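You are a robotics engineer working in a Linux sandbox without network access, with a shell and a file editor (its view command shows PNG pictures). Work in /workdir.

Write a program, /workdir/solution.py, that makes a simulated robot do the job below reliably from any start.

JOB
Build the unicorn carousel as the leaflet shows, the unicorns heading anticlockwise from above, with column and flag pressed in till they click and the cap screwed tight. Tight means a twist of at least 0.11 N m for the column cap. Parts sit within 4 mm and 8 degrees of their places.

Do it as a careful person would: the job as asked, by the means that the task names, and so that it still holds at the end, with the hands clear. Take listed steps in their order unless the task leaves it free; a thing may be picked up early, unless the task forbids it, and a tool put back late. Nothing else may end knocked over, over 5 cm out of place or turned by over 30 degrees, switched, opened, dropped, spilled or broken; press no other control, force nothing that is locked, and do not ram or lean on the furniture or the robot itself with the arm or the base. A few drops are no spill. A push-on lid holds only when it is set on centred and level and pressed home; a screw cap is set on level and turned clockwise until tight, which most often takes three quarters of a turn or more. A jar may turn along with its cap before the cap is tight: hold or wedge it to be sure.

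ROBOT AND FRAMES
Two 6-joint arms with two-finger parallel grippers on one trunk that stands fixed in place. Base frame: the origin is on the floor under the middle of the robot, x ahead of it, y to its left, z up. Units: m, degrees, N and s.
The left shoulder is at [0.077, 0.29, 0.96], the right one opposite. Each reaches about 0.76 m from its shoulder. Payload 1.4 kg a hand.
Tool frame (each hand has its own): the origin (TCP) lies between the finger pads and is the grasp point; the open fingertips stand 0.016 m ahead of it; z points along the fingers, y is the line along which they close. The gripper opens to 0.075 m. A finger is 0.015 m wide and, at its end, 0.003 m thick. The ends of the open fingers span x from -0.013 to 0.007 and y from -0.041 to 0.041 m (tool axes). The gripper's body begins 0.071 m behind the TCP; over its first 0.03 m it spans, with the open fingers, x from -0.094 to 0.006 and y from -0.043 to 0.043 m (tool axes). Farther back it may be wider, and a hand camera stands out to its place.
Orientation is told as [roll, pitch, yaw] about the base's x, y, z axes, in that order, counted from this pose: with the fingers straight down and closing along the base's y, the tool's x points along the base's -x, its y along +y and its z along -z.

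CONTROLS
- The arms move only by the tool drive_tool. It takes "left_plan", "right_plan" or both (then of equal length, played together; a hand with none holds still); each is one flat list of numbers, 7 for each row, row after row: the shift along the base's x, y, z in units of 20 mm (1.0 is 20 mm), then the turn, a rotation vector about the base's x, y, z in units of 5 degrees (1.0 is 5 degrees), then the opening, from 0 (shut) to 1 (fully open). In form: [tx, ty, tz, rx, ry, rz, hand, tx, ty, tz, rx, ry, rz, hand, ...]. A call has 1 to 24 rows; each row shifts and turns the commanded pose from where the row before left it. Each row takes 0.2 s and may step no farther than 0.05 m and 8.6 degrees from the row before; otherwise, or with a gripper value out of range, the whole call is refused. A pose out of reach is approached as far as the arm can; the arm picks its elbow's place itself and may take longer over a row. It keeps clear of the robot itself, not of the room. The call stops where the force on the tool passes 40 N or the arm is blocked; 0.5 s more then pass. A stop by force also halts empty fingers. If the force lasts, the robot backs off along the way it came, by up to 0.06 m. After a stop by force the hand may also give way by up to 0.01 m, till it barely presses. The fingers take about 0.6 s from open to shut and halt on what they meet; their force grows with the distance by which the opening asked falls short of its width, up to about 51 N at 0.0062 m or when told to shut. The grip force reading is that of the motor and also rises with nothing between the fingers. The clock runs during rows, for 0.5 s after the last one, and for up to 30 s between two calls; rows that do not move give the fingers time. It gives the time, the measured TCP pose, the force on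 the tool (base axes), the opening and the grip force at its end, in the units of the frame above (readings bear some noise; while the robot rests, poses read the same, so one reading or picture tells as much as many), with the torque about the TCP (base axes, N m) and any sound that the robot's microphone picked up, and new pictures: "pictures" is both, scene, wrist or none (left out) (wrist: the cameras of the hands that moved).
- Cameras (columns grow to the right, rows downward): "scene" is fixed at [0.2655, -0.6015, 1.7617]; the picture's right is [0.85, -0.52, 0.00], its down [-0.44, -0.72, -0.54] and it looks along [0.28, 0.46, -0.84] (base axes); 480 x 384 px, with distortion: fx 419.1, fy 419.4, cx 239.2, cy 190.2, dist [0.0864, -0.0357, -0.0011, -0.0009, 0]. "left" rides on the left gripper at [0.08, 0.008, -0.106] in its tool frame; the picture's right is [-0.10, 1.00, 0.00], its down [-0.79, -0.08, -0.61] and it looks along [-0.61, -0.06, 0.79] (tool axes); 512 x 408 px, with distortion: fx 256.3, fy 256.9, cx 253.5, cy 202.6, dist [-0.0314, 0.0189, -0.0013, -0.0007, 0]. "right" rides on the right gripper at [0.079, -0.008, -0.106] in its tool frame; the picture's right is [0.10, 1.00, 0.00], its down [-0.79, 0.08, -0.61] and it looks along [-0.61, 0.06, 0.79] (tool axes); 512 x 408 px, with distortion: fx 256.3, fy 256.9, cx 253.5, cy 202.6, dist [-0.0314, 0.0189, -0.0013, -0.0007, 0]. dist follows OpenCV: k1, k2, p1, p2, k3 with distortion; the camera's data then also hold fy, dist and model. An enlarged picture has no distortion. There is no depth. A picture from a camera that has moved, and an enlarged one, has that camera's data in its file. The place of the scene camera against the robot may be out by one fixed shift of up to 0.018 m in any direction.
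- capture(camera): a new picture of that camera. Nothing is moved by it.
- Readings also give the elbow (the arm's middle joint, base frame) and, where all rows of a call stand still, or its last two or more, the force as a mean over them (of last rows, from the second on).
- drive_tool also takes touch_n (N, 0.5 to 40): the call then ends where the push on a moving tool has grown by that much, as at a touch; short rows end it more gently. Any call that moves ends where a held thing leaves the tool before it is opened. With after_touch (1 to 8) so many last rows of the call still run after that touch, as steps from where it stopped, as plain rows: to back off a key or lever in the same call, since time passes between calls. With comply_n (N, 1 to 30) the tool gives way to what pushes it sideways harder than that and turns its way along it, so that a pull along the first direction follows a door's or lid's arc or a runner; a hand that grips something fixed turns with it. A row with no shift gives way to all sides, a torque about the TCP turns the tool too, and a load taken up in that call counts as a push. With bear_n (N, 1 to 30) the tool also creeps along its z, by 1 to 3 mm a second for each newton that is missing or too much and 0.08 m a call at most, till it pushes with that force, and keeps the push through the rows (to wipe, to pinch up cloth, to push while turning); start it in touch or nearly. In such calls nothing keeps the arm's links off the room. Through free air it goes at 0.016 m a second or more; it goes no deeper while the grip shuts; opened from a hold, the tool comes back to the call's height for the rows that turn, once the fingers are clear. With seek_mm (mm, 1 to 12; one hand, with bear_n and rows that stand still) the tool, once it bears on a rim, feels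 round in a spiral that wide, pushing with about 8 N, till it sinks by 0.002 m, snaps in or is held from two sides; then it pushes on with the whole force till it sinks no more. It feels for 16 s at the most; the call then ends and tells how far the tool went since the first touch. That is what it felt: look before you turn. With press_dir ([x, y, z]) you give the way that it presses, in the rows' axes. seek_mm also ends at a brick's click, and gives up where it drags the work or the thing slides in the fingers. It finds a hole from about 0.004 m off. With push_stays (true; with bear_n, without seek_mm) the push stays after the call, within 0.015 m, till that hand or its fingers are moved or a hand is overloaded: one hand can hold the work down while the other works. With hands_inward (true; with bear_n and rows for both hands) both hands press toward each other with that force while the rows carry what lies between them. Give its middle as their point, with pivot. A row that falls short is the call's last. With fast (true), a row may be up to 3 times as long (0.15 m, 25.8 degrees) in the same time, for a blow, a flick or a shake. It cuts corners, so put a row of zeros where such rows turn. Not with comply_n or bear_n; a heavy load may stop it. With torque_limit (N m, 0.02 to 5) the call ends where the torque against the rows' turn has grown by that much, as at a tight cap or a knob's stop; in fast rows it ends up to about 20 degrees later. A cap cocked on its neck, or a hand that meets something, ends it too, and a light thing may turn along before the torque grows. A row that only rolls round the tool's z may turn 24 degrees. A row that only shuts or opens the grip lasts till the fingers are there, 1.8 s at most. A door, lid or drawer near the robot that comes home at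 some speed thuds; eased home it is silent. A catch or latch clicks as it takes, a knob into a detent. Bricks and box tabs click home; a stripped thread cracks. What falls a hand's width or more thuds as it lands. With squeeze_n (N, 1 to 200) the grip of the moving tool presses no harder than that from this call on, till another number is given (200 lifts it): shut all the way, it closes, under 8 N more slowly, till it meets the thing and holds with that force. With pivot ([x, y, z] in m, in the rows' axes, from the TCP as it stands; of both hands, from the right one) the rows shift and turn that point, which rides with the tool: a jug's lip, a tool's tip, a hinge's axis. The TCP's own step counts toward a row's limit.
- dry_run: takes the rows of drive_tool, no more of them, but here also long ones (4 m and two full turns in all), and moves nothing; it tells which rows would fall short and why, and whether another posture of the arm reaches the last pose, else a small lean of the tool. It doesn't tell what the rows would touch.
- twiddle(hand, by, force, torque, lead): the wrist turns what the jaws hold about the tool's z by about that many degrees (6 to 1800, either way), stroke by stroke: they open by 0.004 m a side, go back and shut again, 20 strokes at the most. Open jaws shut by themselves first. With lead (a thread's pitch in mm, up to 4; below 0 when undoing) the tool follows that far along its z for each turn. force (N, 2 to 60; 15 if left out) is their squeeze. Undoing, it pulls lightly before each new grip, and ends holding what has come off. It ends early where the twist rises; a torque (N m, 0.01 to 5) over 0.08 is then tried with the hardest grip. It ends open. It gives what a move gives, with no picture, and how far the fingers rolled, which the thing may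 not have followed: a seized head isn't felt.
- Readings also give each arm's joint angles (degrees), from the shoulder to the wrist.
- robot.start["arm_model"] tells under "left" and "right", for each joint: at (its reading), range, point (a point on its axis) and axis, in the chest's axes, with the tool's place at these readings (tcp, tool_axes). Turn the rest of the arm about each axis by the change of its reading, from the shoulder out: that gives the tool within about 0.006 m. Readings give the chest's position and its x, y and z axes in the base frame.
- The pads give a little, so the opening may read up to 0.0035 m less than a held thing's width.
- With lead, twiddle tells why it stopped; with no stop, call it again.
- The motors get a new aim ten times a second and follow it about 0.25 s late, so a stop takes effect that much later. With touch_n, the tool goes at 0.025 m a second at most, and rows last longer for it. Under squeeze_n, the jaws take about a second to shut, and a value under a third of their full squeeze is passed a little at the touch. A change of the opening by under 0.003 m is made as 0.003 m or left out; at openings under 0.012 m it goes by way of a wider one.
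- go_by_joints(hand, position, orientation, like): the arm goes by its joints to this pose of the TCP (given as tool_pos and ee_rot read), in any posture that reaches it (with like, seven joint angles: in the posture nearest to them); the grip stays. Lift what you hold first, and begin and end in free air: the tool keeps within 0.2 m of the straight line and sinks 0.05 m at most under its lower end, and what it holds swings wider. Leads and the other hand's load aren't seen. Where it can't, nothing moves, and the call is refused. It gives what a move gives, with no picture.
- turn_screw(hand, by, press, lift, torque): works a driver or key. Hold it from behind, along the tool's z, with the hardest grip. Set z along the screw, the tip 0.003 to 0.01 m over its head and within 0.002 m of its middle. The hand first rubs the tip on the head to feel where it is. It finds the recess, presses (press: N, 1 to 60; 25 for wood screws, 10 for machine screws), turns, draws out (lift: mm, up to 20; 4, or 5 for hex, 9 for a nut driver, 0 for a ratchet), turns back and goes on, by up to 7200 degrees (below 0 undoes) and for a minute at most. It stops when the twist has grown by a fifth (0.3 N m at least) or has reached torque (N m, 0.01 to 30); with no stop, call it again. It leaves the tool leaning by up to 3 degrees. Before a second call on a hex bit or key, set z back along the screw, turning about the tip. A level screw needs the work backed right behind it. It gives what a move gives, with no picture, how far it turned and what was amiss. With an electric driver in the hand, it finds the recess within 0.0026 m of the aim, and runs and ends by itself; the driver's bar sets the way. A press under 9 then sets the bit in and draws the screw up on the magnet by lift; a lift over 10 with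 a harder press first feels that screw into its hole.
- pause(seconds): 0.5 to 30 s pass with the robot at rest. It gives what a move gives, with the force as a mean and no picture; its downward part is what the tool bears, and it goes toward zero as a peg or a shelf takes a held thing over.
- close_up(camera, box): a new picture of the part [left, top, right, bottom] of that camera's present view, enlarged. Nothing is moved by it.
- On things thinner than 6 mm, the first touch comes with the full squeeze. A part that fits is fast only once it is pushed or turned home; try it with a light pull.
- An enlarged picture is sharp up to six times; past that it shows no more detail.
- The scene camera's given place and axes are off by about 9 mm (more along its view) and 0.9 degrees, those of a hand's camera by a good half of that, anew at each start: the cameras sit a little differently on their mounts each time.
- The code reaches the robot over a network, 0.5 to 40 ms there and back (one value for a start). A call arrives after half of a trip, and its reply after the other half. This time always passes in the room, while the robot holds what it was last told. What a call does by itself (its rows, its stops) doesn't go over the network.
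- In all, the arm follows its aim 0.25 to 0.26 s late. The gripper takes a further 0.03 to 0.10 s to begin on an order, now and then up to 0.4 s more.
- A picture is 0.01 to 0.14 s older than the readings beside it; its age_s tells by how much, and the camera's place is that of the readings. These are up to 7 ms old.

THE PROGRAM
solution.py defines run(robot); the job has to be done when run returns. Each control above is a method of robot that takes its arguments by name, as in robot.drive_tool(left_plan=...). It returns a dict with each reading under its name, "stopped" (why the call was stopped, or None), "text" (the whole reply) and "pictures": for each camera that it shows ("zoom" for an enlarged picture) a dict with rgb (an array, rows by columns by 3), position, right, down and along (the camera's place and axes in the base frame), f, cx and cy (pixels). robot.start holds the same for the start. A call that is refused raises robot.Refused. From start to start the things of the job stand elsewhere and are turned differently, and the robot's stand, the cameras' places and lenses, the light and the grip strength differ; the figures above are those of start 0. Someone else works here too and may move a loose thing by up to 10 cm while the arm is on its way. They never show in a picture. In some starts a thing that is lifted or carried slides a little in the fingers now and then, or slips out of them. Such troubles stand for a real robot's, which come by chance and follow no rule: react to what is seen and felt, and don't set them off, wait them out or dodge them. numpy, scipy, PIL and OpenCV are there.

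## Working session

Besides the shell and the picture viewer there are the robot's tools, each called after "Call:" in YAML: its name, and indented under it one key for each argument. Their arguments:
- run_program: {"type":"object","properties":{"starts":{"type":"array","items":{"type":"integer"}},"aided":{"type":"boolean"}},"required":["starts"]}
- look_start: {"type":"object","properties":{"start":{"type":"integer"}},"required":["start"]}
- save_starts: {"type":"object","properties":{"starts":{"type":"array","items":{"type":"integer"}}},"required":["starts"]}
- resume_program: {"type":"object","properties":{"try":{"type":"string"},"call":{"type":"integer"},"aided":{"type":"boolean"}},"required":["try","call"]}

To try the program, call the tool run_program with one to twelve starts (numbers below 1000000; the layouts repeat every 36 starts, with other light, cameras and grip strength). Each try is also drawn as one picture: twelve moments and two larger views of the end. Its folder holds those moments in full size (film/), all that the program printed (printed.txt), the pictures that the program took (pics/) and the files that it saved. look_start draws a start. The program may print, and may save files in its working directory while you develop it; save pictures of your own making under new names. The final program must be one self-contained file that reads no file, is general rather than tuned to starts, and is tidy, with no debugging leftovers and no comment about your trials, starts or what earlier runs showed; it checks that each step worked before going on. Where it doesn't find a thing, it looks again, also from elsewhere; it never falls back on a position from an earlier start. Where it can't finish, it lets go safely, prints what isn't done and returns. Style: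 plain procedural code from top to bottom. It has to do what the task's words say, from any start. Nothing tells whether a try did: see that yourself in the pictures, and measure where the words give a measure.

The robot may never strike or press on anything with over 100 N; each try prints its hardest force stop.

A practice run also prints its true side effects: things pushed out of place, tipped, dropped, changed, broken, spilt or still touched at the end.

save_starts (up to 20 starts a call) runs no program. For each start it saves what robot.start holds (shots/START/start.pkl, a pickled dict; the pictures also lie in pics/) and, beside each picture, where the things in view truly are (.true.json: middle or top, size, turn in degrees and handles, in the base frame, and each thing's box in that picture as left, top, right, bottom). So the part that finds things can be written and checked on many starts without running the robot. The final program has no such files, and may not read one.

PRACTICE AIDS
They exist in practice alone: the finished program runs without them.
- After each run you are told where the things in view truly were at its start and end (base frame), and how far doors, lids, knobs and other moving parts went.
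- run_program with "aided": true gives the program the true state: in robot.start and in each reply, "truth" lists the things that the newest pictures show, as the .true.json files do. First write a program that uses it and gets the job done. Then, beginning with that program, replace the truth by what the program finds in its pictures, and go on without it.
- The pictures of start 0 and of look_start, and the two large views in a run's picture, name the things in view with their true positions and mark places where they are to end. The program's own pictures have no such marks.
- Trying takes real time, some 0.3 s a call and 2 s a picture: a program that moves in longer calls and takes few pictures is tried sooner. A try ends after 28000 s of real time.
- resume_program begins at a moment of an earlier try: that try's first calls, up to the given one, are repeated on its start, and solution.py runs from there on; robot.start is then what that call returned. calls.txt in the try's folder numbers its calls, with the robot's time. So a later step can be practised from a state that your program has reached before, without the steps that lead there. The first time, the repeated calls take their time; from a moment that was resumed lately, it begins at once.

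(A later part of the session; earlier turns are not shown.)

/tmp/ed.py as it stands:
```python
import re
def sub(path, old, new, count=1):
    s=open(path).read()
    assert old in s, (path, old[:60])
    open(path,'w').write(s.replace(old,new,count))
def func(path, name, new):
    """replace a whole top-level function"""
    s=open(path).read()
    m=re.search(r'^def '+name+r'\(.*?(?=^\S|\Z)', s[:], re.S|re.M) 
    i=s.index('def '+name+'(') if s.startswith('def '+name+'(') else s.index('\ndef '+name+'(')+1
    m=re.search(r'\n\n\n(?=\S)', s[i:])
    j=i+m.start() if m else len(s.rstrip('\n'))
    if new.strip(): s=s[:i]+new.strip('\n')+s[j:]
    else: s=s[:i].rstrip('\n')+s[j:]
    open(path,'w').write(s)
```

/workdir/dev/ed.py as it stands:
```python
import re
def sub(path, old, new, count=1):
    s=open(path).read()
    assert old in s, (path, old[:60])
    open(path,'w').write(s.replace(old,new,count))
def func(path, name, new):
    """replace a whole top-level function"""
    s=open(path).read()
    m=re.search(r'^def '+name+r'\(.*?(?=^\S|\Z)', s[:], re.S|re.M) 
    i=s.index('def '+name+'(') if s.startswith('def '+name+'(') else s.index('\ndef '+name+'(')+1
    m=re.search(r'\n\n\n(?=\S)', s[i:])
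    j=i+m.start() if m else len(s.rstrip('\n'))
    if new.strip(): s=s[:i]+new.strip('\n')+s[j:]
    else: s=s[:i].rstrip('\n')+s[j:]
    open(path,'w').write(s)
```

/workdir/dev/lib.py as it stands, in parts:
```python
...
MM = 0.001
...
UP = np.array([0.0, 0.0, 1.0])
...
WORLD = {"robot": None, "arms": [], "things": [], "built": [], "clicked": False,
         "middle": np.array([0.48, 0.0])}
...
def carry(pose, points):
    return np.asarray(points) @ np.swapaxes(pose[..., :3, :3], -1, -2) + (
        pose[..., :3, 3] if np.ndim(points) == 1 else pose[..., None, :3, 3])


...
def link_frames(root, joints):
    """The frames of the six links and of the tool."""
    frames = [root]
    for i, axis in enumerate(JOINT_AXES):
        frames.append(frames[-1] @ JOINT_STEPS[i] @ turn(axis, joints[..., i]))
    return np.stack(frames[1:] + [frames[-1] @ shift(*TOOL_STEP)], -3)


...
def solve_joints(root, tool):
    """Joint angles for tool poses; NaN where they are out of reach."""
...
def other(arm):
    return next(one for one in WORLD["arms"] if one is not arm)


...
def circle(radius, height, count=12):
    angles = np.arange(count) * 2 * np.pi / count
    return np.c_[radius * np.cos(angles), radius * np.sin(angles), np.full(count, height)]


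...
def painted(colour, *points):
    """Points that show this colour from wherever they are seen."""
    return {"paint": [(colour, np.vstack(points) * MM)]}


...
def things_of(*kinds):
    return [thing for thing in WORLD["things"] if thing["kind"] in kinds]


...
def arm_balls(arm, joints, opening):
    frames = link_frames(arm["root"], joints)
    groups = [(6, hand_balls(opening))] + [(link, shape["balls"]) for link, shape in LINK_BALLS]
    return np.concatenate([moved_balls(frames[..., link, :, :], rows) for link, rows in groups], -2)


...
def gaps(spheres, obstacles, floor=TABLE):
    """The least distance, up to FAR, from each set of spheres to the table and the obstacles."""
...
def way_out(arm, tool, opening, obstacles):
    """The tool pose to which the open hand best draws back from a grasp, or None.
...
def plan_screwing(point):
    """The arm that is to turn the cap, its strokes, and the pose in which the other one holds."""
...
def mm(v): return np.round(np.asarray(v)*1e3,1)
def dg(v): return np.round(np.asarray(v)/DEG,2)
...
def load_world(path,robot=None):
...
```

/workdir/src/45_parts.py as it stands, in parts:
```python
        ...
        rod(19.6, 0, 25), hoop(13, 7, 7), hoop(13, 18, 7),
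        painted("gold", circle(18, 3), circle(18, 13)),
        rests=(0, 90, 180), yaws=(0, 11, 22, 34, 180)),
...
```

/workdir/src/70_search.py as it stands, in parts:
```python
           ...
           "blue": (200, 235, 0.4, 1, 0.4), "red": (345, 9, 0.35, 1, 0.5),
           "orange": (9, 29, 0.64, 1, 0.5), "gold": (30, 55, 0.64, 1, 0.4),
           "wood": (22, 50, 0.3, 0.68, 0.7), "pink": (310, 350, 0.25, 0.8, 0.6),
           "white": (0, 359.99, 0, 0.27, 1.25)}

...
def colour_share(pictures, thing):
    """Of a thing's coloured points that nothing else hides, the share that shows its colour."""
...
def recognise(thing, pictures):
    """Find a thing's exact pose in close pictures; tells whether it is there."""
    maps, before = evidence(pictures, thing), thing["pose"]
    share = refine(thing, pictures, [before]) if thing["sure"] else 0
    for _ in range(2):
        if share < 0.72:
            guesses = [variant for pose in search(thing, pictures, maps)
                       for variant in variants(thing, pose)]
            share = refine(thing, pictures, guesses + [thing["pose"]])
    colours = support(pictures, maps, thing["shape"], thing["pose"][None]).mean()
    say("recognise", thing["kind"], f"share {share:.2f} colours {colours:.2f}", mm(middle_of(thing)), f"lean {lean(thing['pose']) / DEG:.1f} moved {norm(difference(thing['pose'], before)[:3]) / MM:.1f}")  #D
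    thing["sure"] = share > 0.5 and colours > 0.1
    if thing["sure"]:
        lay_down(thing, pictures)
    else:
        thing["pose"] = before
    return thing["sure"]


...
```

```bash
cd /workdir; python3 - <<'E'
import sys;sys.path.insert(0,'dev')
from ed import *
sub('src/70_search.py','''"gold": (30, 55, 0.64, 1, 0.4),
           "wood": (22, 50, 0.3, 0.68, 0.7), "pink": (310, 350, 0.25, 0.8, 0.6),
           "white": (0, 359.99, 0, 0.27, 1.25)}''','''"gold": (30, 55, 0.64, 1, 0.4),
           "brass": (31, 55, 0.55, 1, 0.35), "wood": (22, 50, 0.3, 0.68, 0.7),
           "pink": (310, 350, 0.25, 0.8, 0.6), "white": (0, 359.99, 0, 0.27, 1.25)}''')
sub('src/45_parts.py','''painted("gold", circle(18, 3), circle(18, 13))''','''painted("brass", circle(18, 3), circle(18, 13))''')
sub('src/70_search.py','''    thing["sure"] = share > 0.5 and colours > 0.1
''','''    thing["sure"] = (share > 0.5 and colours > 0.1
                     or share > 0.75 and colour_share(pictures, thing) > 0.3)
''')
E
./lg 065_start4 "" 220 900 945; cat src/85_turning.py
```

```text
[902|1828]   axle 0.74 0.75 [218 208] base [-0.5  0.2  0.5][-0.02 -0.04 -0.  ] cam [0.  1.  0.7][-0.15 -0.15  0.04] deck [ 0.39 -0.32]
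[902|1828] look cap [0.77 0.9 ] [137 125] [-2.2 -1.5 -0.3][ 0.5  -0.29 -0.49]
[902|1828] ON share 0.80 colours 0.97 of 0.84 [-2.2 -1.5 -0.3][ 0.5  -0.29 -0.49]
[902|1828] saved w17
[902|1828] saved s10
[902|1828] screwing left 3.1 25 60.0
[905|1841] EVENT right ["right hand out of reach, approached as far as the arm can: row 22 (row 22: the arm would meet the robot's body; short by 0.004 m and 0.0 degrees)"]
[905|1842] MISHAP the right arm fell short
[907|1844] EVENT right ["right hand out of reach, approached as far as the arm can: row 2 (row 2: the arm would meet the robot's body; short by 0.005 m and 1.0 degrees)", 'the right forearm leant on something, up to 5 N'
[907|1845] MISHAP the right arm fell short
[909|1849] EVENT right ['the right forearm leant on something, up to 5 N']
[915|1864]   axle 0.88 0.83 [484 441] base [0.1 0.5 0.8][-0.04  0.03  0.  ] cam [ 0.2 -0.3  0.5][ 0.05  0.   -0.07] deck [ 0.09 -0.04]
[915|1864] screwing left 3.0 25 70.0
[919|1879] EVENT right ["right hand out of reach, approached as far as the arm can: row 2 (row 2: the arm would meet the robot's body; short by 0.013 m and 0.0 degrees)", 'the right forearm leant on something, up to 5 N'
[919|1880] MISHAP the right arm fell short
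[921|1883] EVENT right ['the right forearm leant on something, up to 6 N']
[927|1897]   axle 0.86 0.85 [417 461] base [-0.7 -1.9  1.2][ 0.16  0.03 -0.  ] cam [-1.2 -1.8  0. ][ 0.12 -0.05 -0.31] deck [0.03 0.18]
[927|1897] screwing left 3.1 25 60.0
[931|1912] EVENT right ["right hand out of reach, approached as far as the arm can: row 4 (row 4: the arm would meet the robot's body; short by 0.007 m and 0.0 degrees)"]
[931|1913] MISHAP the right arm fell short
[937|1928] saved end
# ------------------------------------------------------------------------ turning about the axis

STEP = 5 * DEG
LEAD = 3.2 * MM / (2 * np.pi)                 # the cap's way down for each radian
TWIST, ENOUGH = 0.165, 0.14                   # N m aimed at and accepted; 0.11 is asked
FELT = 0.05                                   # N m that stand out from the readings' noise


def arcs(arm, point, opening, obstacles, wanted):
    """The best run of tool poses, STEP apart and anticlockwise, in which the fingertips grip an
    upright axis at a point; gives its cost, too."""
    headings = bearing(point - arm["root"][:3, 3]) + np.arange(-30, 31) * STEP
    best = (np.inf, None)
    for tilt in np.arange(0, 71, 10) * DEG:
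        tools = (shift(*point) @ hand_pose(headings, np.full(len(headings), tilt))
                 @ shift(-3 * MM, 0, -7 * MM))
        joints = solve_joints(arm["root"], tools)
        costs = awkwardness(joints)
        good = np.isfinite(costs)
        costs[good] += crowding(arm, joints[good], opening, obstacles)
        for length in range(3, min(int(abs(wanted) / STEP) + 2, 37)):
            runs = np.lib.stride_tricks.sliding_window_view(costs, length + 1).max(1)
            cost = runs.min() + 0.6 * np.ceil(abs(wanted) / STEP / length - 0.01)
            if cost < best[0]:
                best = (cost, tools[runs.argmin():][:length + 1])
    return best


def stroke(arm, tools):
    """Turn what stands between the jaws along a run of tool poses; gives by how much."""
    set_jaws(arm, 0)
    if not 0.02 < arm["width"] < 0.03:
        raise Trouble("the hand is not holding the column's neck")
    start = tool_now(arm)
    follow(arm, solve_joints(arm["root"], tools[1:]), 0.011, learn=False)
    angle = difference(tool_now(arm), start)[5]
    say("stroke", arm["side"], dg(angle), mm(arm["width"]), md(difference(tool_now(arm), tools[-1])))  #D
    return angle


def spin_deck(angle):
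    """Turn the deck, with all that is on it, by the column's neck."""
    column = things_of("column")[0]
    neck, opening = carry(column["pose"], 146 * MM * UP), 0.042
    arm, (_, tools) = min([(arm, arcs(arm, neck, opening, WORLD["things"], angle)) for arm in WORLD["arms"]],
                          key=lambda pair: pair[1][0])
    if tools is None:
        raise Trouble("the deck cannot be turned")
    tools = tools[::int(np.sign(angle))]
    park(other(arm))
    approach(arm, tools[0], opening, 8)
    glide(arm, tools[0])
    while True:
        run = tools[:round(abs(angle) / STEP) + 1]
        settle(arm, run[0], np.zeros(3), ROUGH, 2)
        turned = stroke(arm, run)
        spin_model(turned)
        angle -= turned
        set_jaws(arm, opening)
        if abs(angle) < 2 * STEP:
            break
        follow(arm, solve_joints(arm["root"], run[::-1][1:]), 0.02)
    draw_back(arm, WORLD["things"])


def rim_grips(arm):
    """Tool poses in which the fingertips pinch the deck's rim from above and below; best first."""
    around, skew, dip = RANDOM.uniform((0, -25, 10), (360, 25, 25), (4000, 3)).T * DEG
    tools = (things_of("deck")[0]["pose"] @ turn(Z, around) @ shift(75 * MM, 0, 7.5 * MM)
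             @ turn(Z, np.pi + skew) @ turn(Y, np.pi / 2 + dip)
             @ turn(Z, RANDOM.choice([-90, 90], len(dip)) * DEG)
             @ shift(-1.5 * MM, 0, (7.5 * np.sin(dip) - 9) * MM))
    joints = solve_joints(arm["root"], tools)
    costs = awkwardness(joints) + 2 * dip + abs(skew)
    good = cheapest(costs, 600)
    costs = costs[good] + crowding(arm, joints[good], 0.028, WORLD["things"])
    return [(costs[i], tools[good[i]]) for i in cheapest(costs, 12)]


def plan_screwing(point):
    """The arm that is to turn the cap, its strokes, and the pose in which the other one holds."""
    best = (np.inf, None, None, None)
    for holder in WORLD["arms"]:
        for cost, tool in rim_grips(holder):
            busy = arm_things(holder, solve_joints(holder["root"], tool))
            more, tools = arcs(other(holder), point, 0.044, WORLD["things"] + [
                {**one, "kind": "arm"} for one in busy], 2 * np.pi)
            if way_out(holder, tool, 0.028, WORLD["things"]) is not None:
                best = min(best, (cost + more, other(holder), tools, tool), key=lambda plan: plan[0])
    if best[1] is None:
        raise Trouble("the cap cannot be reached for screwing")
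    say("screwing", best[1]["side"], f"{best[0]:.1f}", len(best[2]), dg(np.arccos(-best[2][0, 2, 2])))  #D
    return best[1:]


def moment_about(arm, point, count):
    """The mean of some readings of the moment about the upright through a point of the tool."""
    wrenches = [arm["wrench"]]
    for _ in range(count - 1):
        take_readings(WORLD["robot"].pause(seconds=0.5))
        _DBG["calls"] += 1  #D
        wrenches.append(arm["wrench"])
    wrench = np.mean(wrenches, 0)
    return wrench[5] - np.cross(tool_now(arm)[:3, :3] @ point, wrench[:3])[2]


def sight(arm, part, neighbour):
    """Fit two parts of the carousel in this hand's picture alone, so in its arm's own frame."""
    pictures, relative = [snap(arm, middle_of(part), 0.09)], inv(part["pose"]) @ neighbour["pose"]
    looked(pictures, arm, part, neighbour, 0)  #D
    beliefs = [near(part, 3, 0.7), near(neighbour, (0.5, 0.5, 1.5), 0.7, relative, part)]
    fit(pictures, [([part], 8 * MM)], beliefs)
    fit(pictures, [([part, neighbour], 0)], beliefs)
    say("sight", arm["side"], f"{share_of([part]):.2f} {share_of([neighbour]):.2f}", part["points"], neighbour["points"], md(difference(part["pose"], beliefs[0][2])), mm((inv(neighbour["pose"]) @ part["pose"])[:3, 3]))  #D
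    if share_of([part]) < 0.45:
        raise Trouble(f"the {part['kind']} is not where it was")


def pinch_rim(arm, hold):
    """Pinch the deck's rim, anew if it has crept away; hold is counted from the deck's middle."""
    base, deck = carousel()[0], things_of("deck")[0]
    sight(arm, deck, base)
    tool = shift(*deck["pose"][:3, 3]) @ hold
    base["pose"] = base["home"] = shift(*base["pose"][:2, 3], TABLE)
    ride()
    error = difference(tool @ shift(z=12 * MM), tool_now(arm) @ shift(z=12 * MM))
    say("pinch", md(error), mm(arm["width"]))  #D
    if arm["opening"] or norm(error[:2]) > 2.5 * MM:
        set_jaws(arm, 0.028)
        glide(arm, tool)
        settle(arm, tool, 12 * MM * UP, gauge_for((1, 1, 0.6), 2), 4)
        set_jaws(arm, 0)
    if not 0.01 < arm["width"] < 0.02:
        raise Trouble("the hand is not holding the deck's rim")


def find_cap(arm):
    """Where this hand is to take the cap; also notes how far down that has been screwed."""
    canopy, cap = things_of("canopy")[0], things_of("cap")[0]
    sight(arm, cap, canopy)
    point = carry(cap["pose"], 9.5 * MM * UP)
    height = carry(canopy["seat"] @ inv(canopy["pose"]), cap["pose"][:3, 3])[2]
    cap["seat"][2, 3] = np.clip(height, 149 * MM, 156 * MM)
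    ride()
    say("cap at", mm(height))  #D
    return point


def screw_stroke(arm, tools, point, force, idle=(), wary=False):
    """Turn along a run of tool poses, pressing on a point, till the twist has come up or stays high.

    Gives rows of the step's number, the moment read and the twist. The joints' friction shows in
    the moments, so what such rows of idle strokes tell is taken off. It turns three steps at a
    time while no twist is felt.
    """
    path = solve_joints(arm["root"], shift(z=-np.arange(len(tools)) * STEP * LEAD) @ tools)
    ways, axis = ways_along(path), carry(inv(tools[0]), point)
    step, readings, strain = 0, [], [0.0] if wary else []
    while step < len(ways) and len(strain) < 8 and sum(strain[-1:]) < TWIST:
        rows = []
        for k in range(step, min(step + (1 if strain else 3), len(ways))):
            give = give_for(arm, path[k + 1], axis, -force * min(k / 2 + 0.5, 1) * UP,
                            -sum(strain[-1:]) * UP)
            rows += [command_for(arm, joints, ways[k]) + give
                     for joints in (path[k:k + 2].mean(0), path[k + 1])]
        drive(arm, rows)
        step, friction = k + 1, np.inf
        if idle:
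            steps, moments, _ = np.transpose(idle)
            friction = np.average(moments, weights=np.exp(-((steps - step) / 3) ** 2))
        doubtful = strain or moment_about(arm, axis, 1) - friction > FELT
        moment = moment_about(arm, axis, 5 if doubtful else 1 if idle else 3)
        readings.append((step, moment, moment - friction))
        strain = strain + [moment - friction] if moment - friction > FELT else []
    drive(arm, [command_for(arm, path[step], np.zeros(6)) + give * part for part in (0.6, 0.3, 0)])
    say("twists", *[f"{k}:{1000 * (t if idle else m):.0f}" for k, m, t in readings], mm(arm["width"]))  #D
    return readings


def shut_on_cap(arm):
    set_jaws(arm, 0)
    if abs(arm["width"] / MM - HOLDS["cap"][0]) > 4:
        raise Trouble("the hand is not holding the cap properly")


def click_again(arm, tools):
    """Press the column, which has popped out of its catch, back in by the cap."""
    joints = solve_joints(arm["root"], tools)
    give = give_for(arm, joints, np.zeros(3), -20 * UP)
    best = np.argmin(norm(give, axis=1) / (10 * DEG) + awkwardness(joints + 0.7 * give))
    follow(arm, joints[:best + 1], 0.025)
    for force in FITS["column"].forces:
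        settle(arm, tools[best], np.zeros(3), ROUGH, 2)
        shut_on_cap(arm)
        press(arm, 7 * MM * UP, force)
        set_jaws(arm, 0.044)
        if WORLD["clicked"]:
            return follow(arm, joints[best::-1], 0.025)
    raise Trouble("the column does not click in again")


def screw_cap():
    """Hold the deck by its rim and turn the cap till it takes enough twist."""
    deck, cap = things_of("deck")[0], things_of("cap")[0]
    planned = carry(cap["pose"], 6 * MM * UP)
    arm, tools, hold = plan_screwing(planned)
    holder, tools = other(arm), shift(*-planned) @ tools[::-1]
    park(arm)
    approach(holder, hold, 0.028, 7)
    hold = shift(*-deck["pose"][:3, 3]) @ hold
    pinch_rim(holder, hold)
    above = shift(*carry(cap["pose"], 12 * MM * UP)) @ tools[0]
    approach(arm, above, 0.044, 30)
    glide(arm, above)
    idle, force, turned, twist = [], 3.5, 0, 0
    while force < 7 and turned < 1200 * DEG:
        point = find_cap(arm)
        run = shift(*point) @ tools
        if not WORLD["clicked"]:
            set_jaws(holder, 0.028)
            click_again(arm, run)
            pinch_rim(holder, hold)
            continue
        settle(arm, run[0], np.zeros(3), ROUGH, 2)
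        if not idle:
            idle = screw_stroke(arm, run, point, 0)
            follow(arm, solve_joints(arm["root"], run[::-1]), 0.025)
            continue
        shut_on_cap(arm)
        readings = screw_stroke(arm, run, point, force, idle, twist > FELT)
        set_jaws(arm, 0.044)
        steps, _, twist = readings[-1]
        turned += steps * STEP
        cap["seat"][2, 3] -= steps * STEP * LEAD
        if twist > ENOUGH and WORLD["clicked"]:
            break
        force += 1.5 * (steps < len(run) - 1)
        idle += readings if twist < FELT else []
        follow(arm, solve_joints(arm["root"], run[steps::-1]), 0.025)
        pinch_rim(holder, hold)
    ride()
    let_go(arm, cap)
    set_jaws(holder, 0.028)
    draw_back(holder, WORLD["things"])
    if twist < ENOUGH or cap["seat"][2, 3] > 153 * MM or not WORLD["clicked"]:
        raise Trouble("the cap does not get tight")
```

```bash
cd /workdir; cat src/30_motion.py src/50_room.py
```

```text
# --------------------------------------------------------------------------------------- motion

def take_readings(reply):
    for arm in WORLD["arms"]:
        joints = read_joints(arm, reply)
        arm["slack"] = np.clip(arm["slack"] + (joints - arm["read"]) / arm["play"], -1, 1)
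        arm["read"] = joints
        arm["width"] = reply[arm["side"] + "_grip_width"]
        arm["wrench"] = np.r_[reply[arm["side"] + "_force"], reply[arm["side"] + "_moment"]]
        if arm["held"]:
            arm["held"].update(pose=tool_now(arm) @ arm["grip"], squash=squash_in(arm))
    for sound in re.findall(r"\b(snap|pop)\b", reply.get("text", "")):
        WORLD["clicked"] = sound == "snap"
    WORLD["reply"] = reply  #D


def squash_in(arm):
    """How the jaws press a thin-walled part out of shape, in its own frame."""
    thing = arm["held"]
    narrow = (arm["width"] / MM + 0.8) / HOLDS[thing["kind"]][0] if thing["kind"] in THIN else 1
    narrow = np.clip(narrow, 0.7, 1)
    frame = standing(thing["shape"]["middle"], arm["grip"][1, :3], UP + 0.01)
    return frame @ np.diag([narrow ** -0.28, narrow ** -0.28, narrow, 1]) @ inv(frame)


def drive(arm, commands, **options):
    """Send joint commands, a row or more for each, and give the wrist time to come to rest."""
    if np.isnan(commands).any():
        raise Trouble(f"a place is out of the {arm['side']} arm's reach")
    joints = [arm["command"]]
    for command in np.clip([*commands, commands[-1], commands[-1]], LOWEST - RESERVE, HIGHEST + RESERVE):
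        step = difference(*tool_pose(arm["stand"], np.array([command, joints[-1]])))
        count = int(max(norm(step[:3]) / 0.04, norm(step[3:]) / (7 * DEG),
                        abs(command - joints[-1]).max() / (9 * DEG))) + 1
        joints.extend(np.linspace(joints[-1], command, count + 1)[1:])
    poses = tool_pose(arm["stand"], np.array(joints))
    steps = difference(poses[1:], poses[:-1]) / np.repeat([0.02, 5 * DEG], 3)
    rows = np.c_[steps, np.full(len(steps), arm["opening"] / JAW)]
    for first in range(0, len(rows), 24):
        plan = rows[first:first + 24]
        reply = WORLD["robot"].drive_tool(**{arm["side"] + "_plan": plan.ravel().tolist()},
                                          **options)
        arm["command"] = joints[first + len(plan)]
        take_readings(reply)
        trace(arm, plan, reply)  #D
        if reply["stopped"]:
            for one in WORLD["arms"]:
                one["command"] = one["read"].copy()
            raise Stopped(f"the {arm['side']} arm was stopped")
        if "out of reach" in reply["text"]:
            command_anew(arm, reply)
            raise Trouble(f"the {arm['side']} arm fell short")


def command_anew(arm, reply):
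    """Make the commanded pose, which is not known after a row that fell short, the measured one."""
    arm["command"] = arm["read"].copy()
    try:
        take_readings(WORLD["robot"].go_by_joints(
            hand=arm["side"], position=reply[arm["side"] + "_tool_pos"],
            orientation=reply[arm["side"] + "_ee_rot"], like=reply[arm["side"] + "_joint angles"]))
    except WORLD["robot"].Refused:
        say("go_by_joints refused")  #D
        pass


def lag_for(arm, way):
    """How far the command has to lead joints that move this way (+1 or -1), or rest (0)."""
    return arm["lag"].mean(0) + way * (arm["lag"][1] - arm["lag"][0]) / 2


def give_for(arm, joints, point, force, torque=(0, 0, 0)):
    """How far the command has to lead the joints to put a force on a point of the tool."""
    frames = link_frames(arm["root"], joints)
    torques = np.r_[force, torque] @ jacobian(frames, carry(frames[..., 6, :, :], point))
    return torques * (1 / STIFFNESS + arm["sag"])


def load_for(arm, joints):
    weight = WEIGHTS.get(arm["held"]["kind"], 0) if arm["held"] else 0
    return give_for(arm, joints, np.zeros(3), weight * UP) if weight else 0


def command_for(arm, joints, way):
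    return joints - bent(arm, joints) + arm["play"] * way + lag_for(arm, way) + load_for(arm, joints)


def learn_lag(arm, way):
    """Update the lags of the joints that have just come to rest after moving this way."""
    lag = arm["command"] - arm["read"] - load_for(arm, posture(arm))
    error = np.clip(lag - lag_for(arm, way), -DEG, DEG) * abs(way)
    _DBG.setdefault("lags", []).append((arm["side"], arm["read"], way, lag, bool(arm["held"])))  #D
    arm["lag"] += error * np.array([0.35 - 0.15 * way, 0.35 + 0.15 * way])


def ways_along(path):
    """Which way each joint has last moved, at each of a path's postures after the first."""
    anchor, ways = path[0], [np.zeros(6)]
    for joints in path[1:]:
        moving = abs(joints - anchor) > 0.2 * DEG
        ways.append(np.where(moving, np.sign(joints - anchor), ways[-1]))
        anchor = np.where(moving, joints, anchor)
    return ways[1:]


def follow(arm, path, pace=0.035, learn=True):
    """Move through the postures of a path, gently at both ends; pace is the longest row."""
    path = np.vstack([posture(arm), path])
    if np.isnan(path).any():
        raise Trouble(f"a way is out of the {arm['side']} arm's reach")
    hops = difference(*[tool_pose(arm["root"], ends) for ends in (path[1:], path[:-1])])
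    lengths = np.maximum(norm(hops[:, :3], axis=1), 0.3 * abs(np.diff(path, axis=0)).max(1))
    marks = np.r_[0, np.cumsum(lengths + 1e-9)]
    count = int(marks[-1] / pace) + 3
    speed = np.minimum(np.minimum(np.arange(count) + 0.8, np.arange(count)[::-1] + 0.4), 2)
    where = np.cumsum(speed) / speed.sum() * marks[-1]
    rows = np.stack([np.interp(where, marks, column) for column in path.T], 1)
    ways = ways_along([path[0], *rows])
    drive(arm, [command_for(arm, row, way) for row, way in zip(rows, ways)])
    if learn:
        learn_lag(arm, ways[-1] * (ways[-1] * (path[-1] - rows[len(rows) // 2]) > 0.7 * DEG))


def line(arm, start, end):
    """The postures along a straight line between two tool poses."""
    step = difference(end, start)
    count = int(max(norm(step[:3]) / 0.01, norm(step[3:]) / (4 * DEG))) + 2
    poses = np.array([nudged(start, step * part) for part in np.linspace(0, 1, count)])
    joints = solve_joints(arm["root"], poses)
    if leeway(joints).min() < -3.5 * DEG:
        raise Trouble("a straight move is out of reach")
    return joints


def glide(arm, goal, pace=0.012, learn=True):
    follow(arm, line(arm, tool_now(arm), goal)[1:], pace, learn)


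def gauge_for(shifts, turns, slant=(0, 0)):
    """A matrix that measures errors against tolerances in mm and degrees; up may be aslant."""
    tolerances = np.diag(np.r_[np.broadcast_to(shifts, 3) * MM, np.broadcast_to(turns, 3) * DEG])
    tolerances[:2, 2] = tolerances[2, 2] * np.asarray(slant)
    return inv(tolerances)


def settle(arm, goal, point, gauge, tries):
    """Bring a point that rides on the tool precisely to where the goal pose puts it.

    Sticking joints cannot make small steps and stop with some scatter. So as few joints as
    will do are moved, each from a little way off, until the readings pass the gauge.
    """
    for _ in range(tries):
        joints = posture(arm)
        frames = link_frames(arm["root"], joints)
        here = frames[6] @ shift(*point)
        error = gauge @ difference(goal @ shift(*point), here)
        if abs(error).max() < 1:
            return
        effect = jacobian(frames, here[:3, 3])
        options = []
        for chosen in np.array(list(itertools.product((0, 1), repeat=6))[1:]):
            part = gauge @ effect * chosen
            change = np.linalg.solve(part.T @ part + np.eye(6) / (4 * DEG) ** 2, part.T @ error)
            cost = norm(error - part @ change) ** 2 + norm(part * SCATTER) ** 2
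            options.append((cost, change, chosen))
        _, change, chosen = min(options, key=lambda option: option[0])
        short = abs(change) < 0.6 * DEG
        rising = short & (abs(effect[2]) > 0.1)
        way = np.where(rising, -np.sign(effect[2]), np.sign(change)) * chosen
        end = command_for(arm, joints + change, way)
        start = np.where(short, command_for(arm, joints + change - way * 0.7 * DEG, -way),
                         command_for(arm, joints, way))
        start = np.where(chosen, start, end)
        drive(arm, [start] * (1 + short[chosen > 0].any())
              + [start + (end - start) * part for part in (0.45, 0.75, 0.92, 1)])
        if _DBG.get("settle"): say("    e", md(inv(gauge) @ error), "want", dg(change), "miss", dg(posture(arm) - joints - change), "lag", dg(arm["command"] - arm["read"]))  #D
        arm["slack"] = np.where(chosen, way, arm["slack"])
        learn_lag(arm, way)


def set_jaws(arm, opening, **options):
    arm["opening"] = float(np.clip(opening, 0, JAW))
    drive(arm, [arm["command"]], **options)
# ------------------------------------------------------------------------------------ clearance

FAR = 0.04
FINGER = joined(*[balls((front, half, z), (back, half, z), radius) for z, front, back, half, radius
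                  in [(13.5, 4.5, -4.5, 1.5, 2.5), (8, 4, -10, 2, 3), (1, 3, -17, 2.5, 4),
                      (-8, 2, -26, 3.5, 5), (-19, 1, -37, 5.5, 6.5), (-31, -1, -49, 8, 9),
                      (-45, -3, -64, 10, 11), (-60, -4, -84, 12, 13)]],
                balls((3, 9, -26), (3, 22, -63), 5.5))["balls"]
PALM = joined(balls((-4, -28, -76), (-4, 28, -76), 11),
              *[balls((-2, y, -76), (-86, y, -76), 9) for y in (-36, 36)],
              *[balls((-14, y, -86), (-76, y, -84), 17) for y in (-28, 0, 28)],
              balls((-44, 0, -110), (-44, 0, -180), 31), balls((-5, 0, -113), (60, 0, -115), 10),
              balls((87, 0, -115), (87, 0, -115), 24))["balls"]
IN_VIEW = 2 * len(FINGER) + 33
LINK_BALLS = [(3, joined(balls((0, 0, 0), (0, 0, 0), 42), balls((-70, 0, 74), (-50, 0, 74), 38))),
              (2, joined(balls((-60, 0, 60), (-60, 0, 220), 38))),
              (1, joined(balls((0, 0, 110), (0, 0, 264), 48)))]
ARM_SOLIDS = [(6, joined(box((-96, -62, -98), (8, 62, -30)), box((-50, -48, -30), (8, 48, 17)),
                         rod(31, -200, -95, (-44, 0)), box((-20, -8, -122), (70, 8, -106)),
                         rod(24, -135, -95, (87, 0)))),
              (3, joined(box((-100, -35, -38), (38, 35, 108)))),
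              (2, joined(box((-95, -36, -40), (30, 36, 80)), rod(36, 60, 245, (-60, 0)))),
              (1, joined(rod(45, -40, 300)))]


def hand_balls(opening):
    """Spheres (x, y, z, radius) that fill the hand; the camera's come last."""
    sides = np.repeat([1, -1, 0], [len(FINGER), len(FINGER), len(PALM)])[:, None] * [0, 0.5, 0, 0]
    return np.r_[FINGER, FINGER * [1, -1, 1, 1], PALM] + np.multiply.outer(opening, sides)


def arm_balls(arm, joints, opening):
    frames = link_frames(arm["root"], joints)
    groups = [(6, hand_balls(opening))] + [(link, shape["balls"]) for link, shape in LINK_BALLS]
    return np.concatenate([moved_balls(frames[..., link, :, :], rows) for link, rows in groups], -2)


def moved_balls(pose, rows):
    centres = carry(pose, rows[..., :3])
    return np.concatenate([centres, np.broadcast_to(rows[..., 3:], centres.shape[:-1] + (1,))], -1)


def arm_things(arm, joints=None):
    """The arm as obstacles for the other one."""
    frames = link_frames(arm["root"], posture(arm) if joints is None else joints)
    return [{"shape": shape, "pose": frames[link], "berth": 0.02} for link, shape in ARM_SOLIDS]


def gaps(spheres, obstacles, floor=TABLE):
    """The least distance, up to FAR, from each set of spheres to the table and the obstacles."""
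    flat = spheres.reshape(-1, 4)
    order = np.argsort(flat[:, 2] - flat[:, 3])
    centres, radii = flat[order, :3], flat[order, 3]
    lows = centres[:, 2] - radii
    least = np.minimum(lows - floor, FAR)
    for thing in obstacles:
        pose, shape, berth = thing["pose"], thing["shape"], thing.get("berth", 0)
        middle, span = middle_of(thing), shape["radius"] + berth + FAR
        count = np.searchsorted(lows, middle[2] + span)
        apart = centres[:count] - middle
        near = np.flatnonzero(np.einsum("ij,ij->i", apart, apart) < (span + radii[:count]) ** 2)
        if not len(near):
            continue
        local = (centres[near] - pose[:3, 3]) @ pose[:3, :3]
        for solid in shape["solids"]:
            x, y, z = (abs(local - solid[:3]) - solid[3:6]).T
            side = (np.hypot(np.maximum(x, 0), np.maximum(y, 0))
                    + np.minimum(np.maximum(x, y), 0) - solid[6])
            distance = (np.hypot(np.maximum(side, 0), np.maximum(z, 0))
                        + np.minimum(np.maximum(side, z), 0))
            least[near] = np.minimum(least[near], distance - radii[near] - berth)
    result = np.empty(len(flat))
    result[order] = least
    return result.reshape(spheres.shape[:-1]).min(-1)


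def own_gap(arm, joints):
    """The distance from the hand's body to the same arm's upper arm."""
    frames = link_frames(arm["root"], joints)
    x, y, z = np.moveaxis(carry(inv(frames[:, 1]) @ frames[:, 6], PALM[:, :3]), -1, 0)
    return (np.sqrt(x * x + y * y + (z - np.clip(z, 0, 0.264)) ** 2) - PALM[:, 3]).min(-1) - 0.05


def room(arm, joints, obstacles=None):
    """The clearance of the arm, and of what it holds, at these postures."""
    if obstacles is None:
        obstacles = all_but(arm["held"]) + arm_things(other(arm))
    spheres = arm_balls(arm, joints, arm["width"])
    if arm["held"]:
        load = moved_balls(tool_pose(arm["root"], joints) @ arm["grip"],
                           arm["held"]["shape"]["balls"])
        spheres = np.concatenate([spheres, load], -2)
    return np.minimum(gaps(spheres, obstacles), own_gap(arm, joints))


def free_way(arm, start, end):
    """Whether the straight way between two postures is clear; near tight ends less room will do."""
    distance = 0.45 * abs(end - start).max()
    part = np.linspace(0, 1, int(distance / 0.012) + 2)
    rooms = room(arm, start + part[:, None] * (end - start))
    needed = np.minimum(rooms[0] + 0.12 * distance * part, rooms[-1] + 0.12 * distance * (1 - part))
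    return bool((rooms > np.minimum(needed - 2 * MM, 0.022)).all())


def escape(arm, joints):
    """Small steps that lead from a posture in a tight spot out into the open."""
    path, gap = [joints], room(arm, joints[None])[0]
    for _ in range(20):
        if gap > 0.026:
            break
        tool = tool_pose(arm["root"], path[-1])
        size = np.clip(gap, 5 * MM, 0.015) * np.repeat([1, 2], 3)
        steps = np.r_[np.c_[RANDOM.normal(0, 1, (60, 3)), np.zeros((60, 3))], RANDOM.normal(0, 1, (60, 6))]
        options = solve_joints(arm["root"], np.array([nudged(tool, step) for step in unit(steps) * size]))
        options = options[leeway(options) > min(leeway(path[-1]), 0)]
        rooms = np.r_[room(arm, options), gap]
        if rooms.argmax() < len(options):
            path, gap = path + [options[rooms.argmax()]], rooms.max()
    return path


def join_up(arm, start, goal):
    """A clear path between two postures in the open, or None: paths grow from both ends."""
    if free_way(arm, start, goal):
        return [start, goal]
    grown = [[start]], [[goal]]
    for number, spread in enumerate(np.repeat([10, 20, 35, 20, 45, 20, 45], 2) * DEG):
        own, far = grown[number % 2], grown[1 - number % 2]
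        tips, aims = [np.array([path[-1] for path in paths]) for paths in (own, far)]
        stops = RANDOM.choice(tips, 120)
        rise = shift(*RANDOM.uniform((-0.08, -0.05, 0), (0.03, 0.05, 0.16), (30, 3)).T)
        stops[:30] = solve_joints(arm["root"], rise @ tool_pose(arm["root"], stops[:30]))
        stops[30:] += (RANDOM.uniform(0, 0.7, (90, 1)) * (RANDOM.choice(aims, 90) - stops[30:])
                       + RANDOM.normal(0, spread, (90, 6)))
        stops = stops[leeway(stops) > 0]
        stops = stops[room(arm, stops) > 0.028]
        for stop in sorted(stops, key=lambda stop: norm(stop - start) + norm(stop - goal))[:24]:
            path = own[norm(tips - stop, axis=1).argmin()]
            if free_way(arm, path[-1], stop):
                own.append(path + [stop])
                for i in norm(aims - stop, axis=1).argsort()[:2]:
                    if free_way(arm, stop, aims[i]):
                        return (own[-1] + far[i][::-1])[::1 - 2 * (number % 2)]
    return None


def find_way(arm, goal):
    """A clear path to a posture, or None."""
    away, back = escape(arm, posture(arm)), escape(arm, goal)
    between = join_up(arm, away[-1], back[-1])
    if between is None:
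        return None
    path = away[:-1] + between + back[::-1][1:]
    for i in range(len(path) - 2, 0, -1):
        if free_way(arm, path[i - 1], path[i + 1]):
            del path[i]
    return path[1:]


def travel(arm, goal):
    path = find_way(arm, goal)
    if path is None:
        raise Trouble(f"no clear way for the {arm['side']} arm")
    follow(arm, path)
```

```bash
cd /workdir; sed -n 1,3p runs/065_start4/calls.txt | cut -c1-200; grep -n "drive_tool" runs/065_start4/calls.txt | tail -n 30 | head -n 6 | cut -c1-300; cat src/20_arm.py; ls runs/065_start4/film; grep -h "robot's body" runs/*/log.txt | cut -c1-150 | head -20; grep -l "robot's body" runs/*/log.txt
```

```text
1 2.4 s drive_tool
2 4.7 s drive_tool
3 8.4 s drive_tool
904:904 1835.2 s drive_tool
905:905 1841.3 s drive_tool
907:907 1843.3 s drive_tool
908:908 1844.2 s drive_tool
910:910 1846.3 s drive_tool
911:911 1848.6 s drive_tool
# ------------------------------------------------------------------------------------ arm model

JOINT_AXES = (Z, Y, Y, Y, X, Z)
JOINT_STEPS = [shift(*step) for step in [
    (0, 0, 0), (0.02, 0, 0), (0, 0, 0.264), (-0.06, 0, 0.245), (0, 0, 0.074), (0, 0, 0)]]
TOOL_STEP = np.array([0.044, 0.0, 0.1663])
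LOWEST = np.array([-143, -80, 26, -83, -83, -113]) * DEG
HIGHEST = np.array([143, 112, 165, 83, 83, 113]) * DEG
RESERVE = 4.6 * DEG                                                 # left beyond these ranges
LINK_MASSES = [(1, 1.4, (0, 0, 0.13)), (2, 1.0, (-0.05, 0, 0.12)), (3, 0.45, (0, 0, 0.05)),
               (4, 0.35, (0, 0, 0.02)), (5, 0.65, (0, 0, 0.07))]
STIFFNESS = np.array([80, 80, 80, 20, 10, 10])                      # N m per radian
FRICTION = np.array([0.35, 1.1, 0.7, 0.75, 0.5, 0.55]) * DEG        # lag behind the command
SCATTER = np.array([0.1, 0.18, 0.16, 0.15, 0.16, 0.15]) * DEG       # of where a joint stops
SAG = np.array([0, 0.05, 0, 0.35, 0.9, 0]) * DEG                    # per N m, unseen by the motors
PLAY = np.array([0.16, 0.05, 0.03, 0.04, 0.08, 0.07]) * DEG
JAW = 0.075


def link_frames(root, joints):
    """The frames of the six links and of the tool."""
    frames = [root]
    for i, axis in enumerate(JOINT_AXES):
        frames.append(frames[-1] @ JOINT_STEPS[i] @ turn(axis, joints[..., i]))
    return np.stack(frames[1:] + [frames[-1] @ shift(*TOOL_STEP)], -3)


def tool_pose(root, joints):
    return link_frames(root, joints)[..., 6, :, :]


def solve_joints(root, tool):
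    """Joint angles for tool poses; NaN where they are out of reach."""
    wrist = inv(root) @ tool @ shift(*-TOOL_STEP)
    swing = bearing(wrist[..., :3, 3])
    flat = turn(Z, -swing) @ wrist
    pitch = wrapped(np.arctan2(flat[..., 0, 2], flat[..., 2, 2]) - np.pi / 2) + np.pi / 2
    out = flat[..., 0, 3] - 0.02 - 0.074 * np.sin(pitch)
    high = flat[..., 2, 3] - 0.074 * np.cos(pitch)
    upper, fore = 0.264, np.hypot(0.06, 0.245)
    cosine = (out ** 2 + high ** 2 - upper ** 2 - fore ** 2) / (2 * upper * fore)
    bend = np.arccos(np.where(abs(cosine) <= 1, cosine, np.nan))
    shoulder = np.arctan2(out, high) - np.arctan2(fore * np.sin(bend), upper + fore * cosine)
    elbow = bend + np.arctan2(0.06, 0.245)
    return np.stack([swing, shoulder, elbow, pitch - shoulder - elbow,
                     np.arcsin(np.clip(-flat[..., 1, 2], -1, 1)),
                     np.arctan2(flat[..., 1, 0], flat[..., 1, 1])], -1)


def leeway(joints):
    """How far the joints are from the ends of their ranges; negative if out of reach."""
    return np.nan_to_num(np.minimum(joints - LOWEST, HIGHEST - joints), nan=-1).min(-1)


def jacobian(frames, point):
    """How a point that rides on the tool shifts and turns with each joint."""
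    axes = np.stack([frames[..., i, :3, axis] for i, axis in enumerate(JOINT_AXES)], -2)
    shifts = np.cross(axes, point[..., None, :] - frames[..., :6, :3, 3])
    return np.swapaxes(np.concatenate([shifts, axes], -1), -1, -2)


def weight_torques(joints):
    frames = link_frames(np.eye(4), joints)
    return sum(-9.81 * mass * jacobian(frames, carry(frames[..., link, :, :], centre))[..., 2, :]
               * (np.arange(6) <= link) for link, mass, centre in LINK_MASSES)


def bent(arm, joints):
    """By how much the links stand off from what the motors read."""
    return arm["offset"] + arm["sag"] * weight_torques(joints)


def posture(arm):
    return arm["read"] + bent(arm, arm["read"]) - arm["play"] * arm["slack"]


def tool_now(arm):
    return tool_pose(arm["root"], posture(arm))


def other(arm):
    return next(one for one in WORLD["arms"] if one is not arm)


def read_tool(reply, side):
    pose = shift(*reply[side + "_tool_pos"])
    pose[:3, :3] = Rotation.from_euler("xyz", reply[side + "_ee_rot"], degrees=True).as_matrix()
    return pose @ turn(Y, np.pi)


def read_joints(arm, reply):
    """The motors' angles, refined by the tool pose, which is told with more digits."""
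    told, flip = np.array(reply[arm["side"] + "_joint angles"]), -arm["sign"]
    joints = np.array([flip * told[0], told[1], told[3], told[4],
                       flip * (told[5] - 90), flip * told[6]]) * DEG
    frames = link_frames(arm["stand"], joints)
    scale = np.repeat([0.1 * MM, 0.1 * DEG, 0.1 * DEG, 0.1 * DEG], 3)
    matrix = np.r_[jacobian(frames, frames[6, :3, 3]), np.eye(6)] / scale[:, None]
    error = np.r_[difference(read_tool(reply, arm["side"]), frames[6]), np.zeros(6)] / scale
    return joints + np.linalg.lstsq(matrix, error, rcond=None)[0]


def new_arm(side, sign, start):
    picture = start["pictures"][side]
    camera = standing(picture["position"], picture["along"], picture["right"])
    mount = inv(read_tool(start, side)) @ camera
    stand = shift(0.06, 0.3 * sign, 0.96)
    arm = {"side": side, "sign": sign, "stand": stand, "root": stand, "mount": mount,
           "given mount": mount, "offset": np.zeros(6), "sag": SAG, "play": PLAY,
           "slack": np.zeros(6), "lag": np.array([-FRICTION, FRICTION]), "opening": JAW,
           "width": JAW, "held": None, "grip": np.eye(4), "grey": np.full(3, 125, np.float32),
           "lens": {key: picture[key] for key in ("f", "cx", "cy")},
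           "size": np.array(picture["rgb"].shape[1::-1])}
    arm["read"] = read_joints(arm, start)
    arm["command"] = arm["read"].copy()
    return arm
00_0s.png
01_57s.png
02_113s.png
03_163s.png
04_274s.png
05_437s.png
06_683s.png
07_889s.png
08_1105s.png
09_1299s.png
10_1602s.png
11_1929s.png
[0|207] (-1, 1, -1) right hand would fall short: row 9, 10, 11, 12, 13, 14, 15, 16 (row 9: the arm would meet the robot's body; short by 0.017 m and 0
[20|58] EVENT right ["right hand out of reach, approached as far as the arm can: row 8 (row 8: the arm would meet the robot's body; short by 0.018 m a
[905|1841] EVENT right ["right hand out of reach, approached as far as the arm can: row 22 (row 22: the arm would meet the robot's body; short by 0.00
[907|1844] EVENT right ["right hand out of reach, approached as far as the arm can: row 2 (row 2: the arm would meet the robot's body; short by 0.005 
[919|1879] EVENT right ["right hand out of reach, approached as far as the arm can: row 2 (row 2: the arm would meet the robot's body; short by 0.013 
[931|1912] EVENT right ["right hand out of reach, approached as far as the arm can: row 4 (row 4: the arm would meet the robot's body; short by 0.007 
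runs/020_start4/log.txt
runs/057_start0/log.txt
runs/065_start4/log.txt
```

View /workdir/runs/065_start4/film.png

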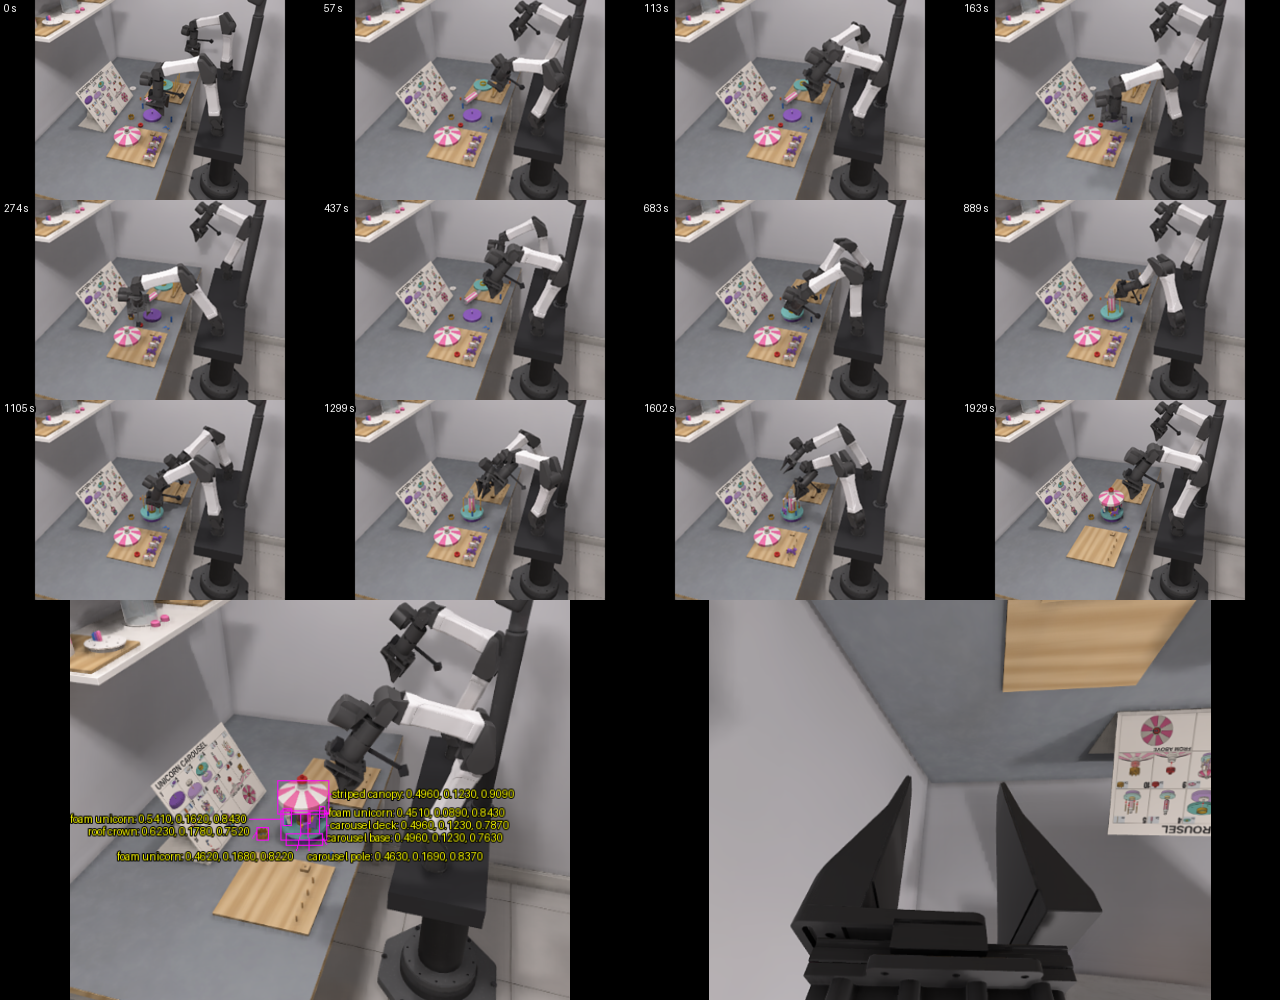

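```bash
cd /workdir; grep -h "robot's body" runs/065_start4/log.txt | cut -c150-400; cat > dev/b1.py <<'E'
from lib import *
load_world('/workdir/runs/065_start4/s10.pkl')
cap=things_of('cap')[0]
arm,tools,hold=plan_screwing(carry(cap['pose'],6*MM*UP))
h=other(arm);ready=way_out(h,hold,.028,WORLD['things'])
for T in (hold,ready):
    j=solve_joints(h['root'],T);print(dg(j),mm(T[:3,3]),T[:3,2])
    F=link_frames(h['root'],j);print(mm(F[:,:3,3]))
    B=arm_balls(h,j,.028);g=gaps(B[:,None],things_of('stand'),0);k=np.argsort(g)[:5];print(k,len(B),mm(g[k]),mm(B[k]))
E
./py b1.py; ./lg 057_start0 "" 200 15 24; ./lg 020_start4 "" 200 | head -30
```

```text
04 m and 0.0 degrees)"]
 m and 1.0 degrees)", 'the right forearm leant on something, up to 5 N']
 m and 0.0 degrees)", 'the right forearm leant on something, up to 5 N']
 m and 0.0 degrees)"]
[ 64.59  69.36  97.3  -59.4   50.15 -76.76] [423.2 106.2 780. ] [ 0.96  0.23 -0.17]
[[  59.  -299.5  957.4]
 [  67.5 -281.4  957.6]
 [ 170.5  -57.8 1053.1]
 [ 223.3   46.8  829.7]
 [ 253.6  110.8  808.4]
 [ 253.6  110.8  808.4]
 [ 423.2  106.2  780. ]]
[145 139 146 144 147] 151 [17.8 21.3 22.4 26.1 32.8] [[ 215.8   33.   892.8   38. ]
 [ 223.3   46.8  829.7   42. ]
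 [ 220.4   41.5  853.9   38. ]
 [ 211.2   24.6  931.6   38. ]
 [ 110.4 -188.2  997.4   48. ]]
[ 66.18  67.72 100.62 -60.49  51.66 -76.  ] [407.9 102.5 782.8] [ 0.96  0.23 -0.17]
[[  59.  -299.5  957.4]
 [  67.  -281.2  957.6]
 [ 162.5  -57.3 1060. ]
 [ 209.8   42.5  833.2]
 [ 238.3  107.1  811.2]
 [ 238.3  107.1  811.2]
 [ 407.9  102.5  782.8]]
[145 139 146 144 147] 151 [ 5.6  7.8  9.3 20.2 32.5] [[ 203.4   30.3  896.7   38. ]
 [ 209.8   42.5  833.2   42. ]
 [ 207.3   37.8  857.6   38. ]
 [ 199.5   22.8  935.8   38. ]
 [ 106.8 -187.9 1000.2   48. ]]
[15|43] after reach [-0.22 -0.58 -0.96 -1.13 -0.49 -0.45]
[17|47] again [-0.4  -0.7  -0.8  -1.32 -0.88 -0.52]
[20|58] EVENT right ["right hand out of reach, approached as far as the arm can: row 8 (row 8: the arm would meet the robot's body; short by 0.018 m and 3.0 degrees)"]
[20|58] the right arm fell short [ 89.49  12.31 112.58  37.05  -0.05   0.58] 9, 1.2141]
[22|66] after self [-0.45 -0.77 -0.82 -1.01 -0.77 -0.42]
[24|70] again [-0.2  -0.57 -1.52 -0.61 -0.61 -0.61]
[0|207] clock: 207.2
left_tool_pos: [0.2977, 0.3635, 1.1071]
left_ee_rot: [0.0, -29.1, 15.1]
left_force: [0.2, -0.1, -0.6]
left_moment: [0.01, 0.06, 0.01]
left_elbow: [0.0102, 0.287, 1.2141]
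right_tool_pos: [0.2142, -0.5224, 0.954]
right_ee_rot: [10.1, -17.2, 33.4]
right_force: [5.7, 2.6, 0.8]
right_moment: [0.16, 0.1, 0.02]
right_elbow: [0.0941, -0.352, 1.2211]
right joints allow a turn about the tool's z of: [220.0, -20.0]
chest position: [0.0002, 0.0004, 0.9601]
[0|207] (-1, 0, 0) right hand would fall short: row 15, 16 (row 15: joint 6 at its end (1 is at the shoulder); short by 0.009 m and 0.0 degrees; no clear posture reaches the last pose from here; it do
[0|207] (0, 0, -1) every row is in reach
[0|207] (0, 1, 0) every row is in reach
[0|207] (-1, 1, -1) right hand would fall short: row 9, 10, 11, 12, 13, 14, 15, 16 (row 9: the arm would meet the robot's body; short by 0.017 m and 0.0 degrees; no clear posture reaches the last pose
[0|207] (0, -1, 0) right hand would fall short: row 11, 13, 14, 16 (row 11: joint 4 at its end (1 is at the shoulder); short by 0.011 m and 0.0 degrees; no clear posture reaches the last pose from her
```

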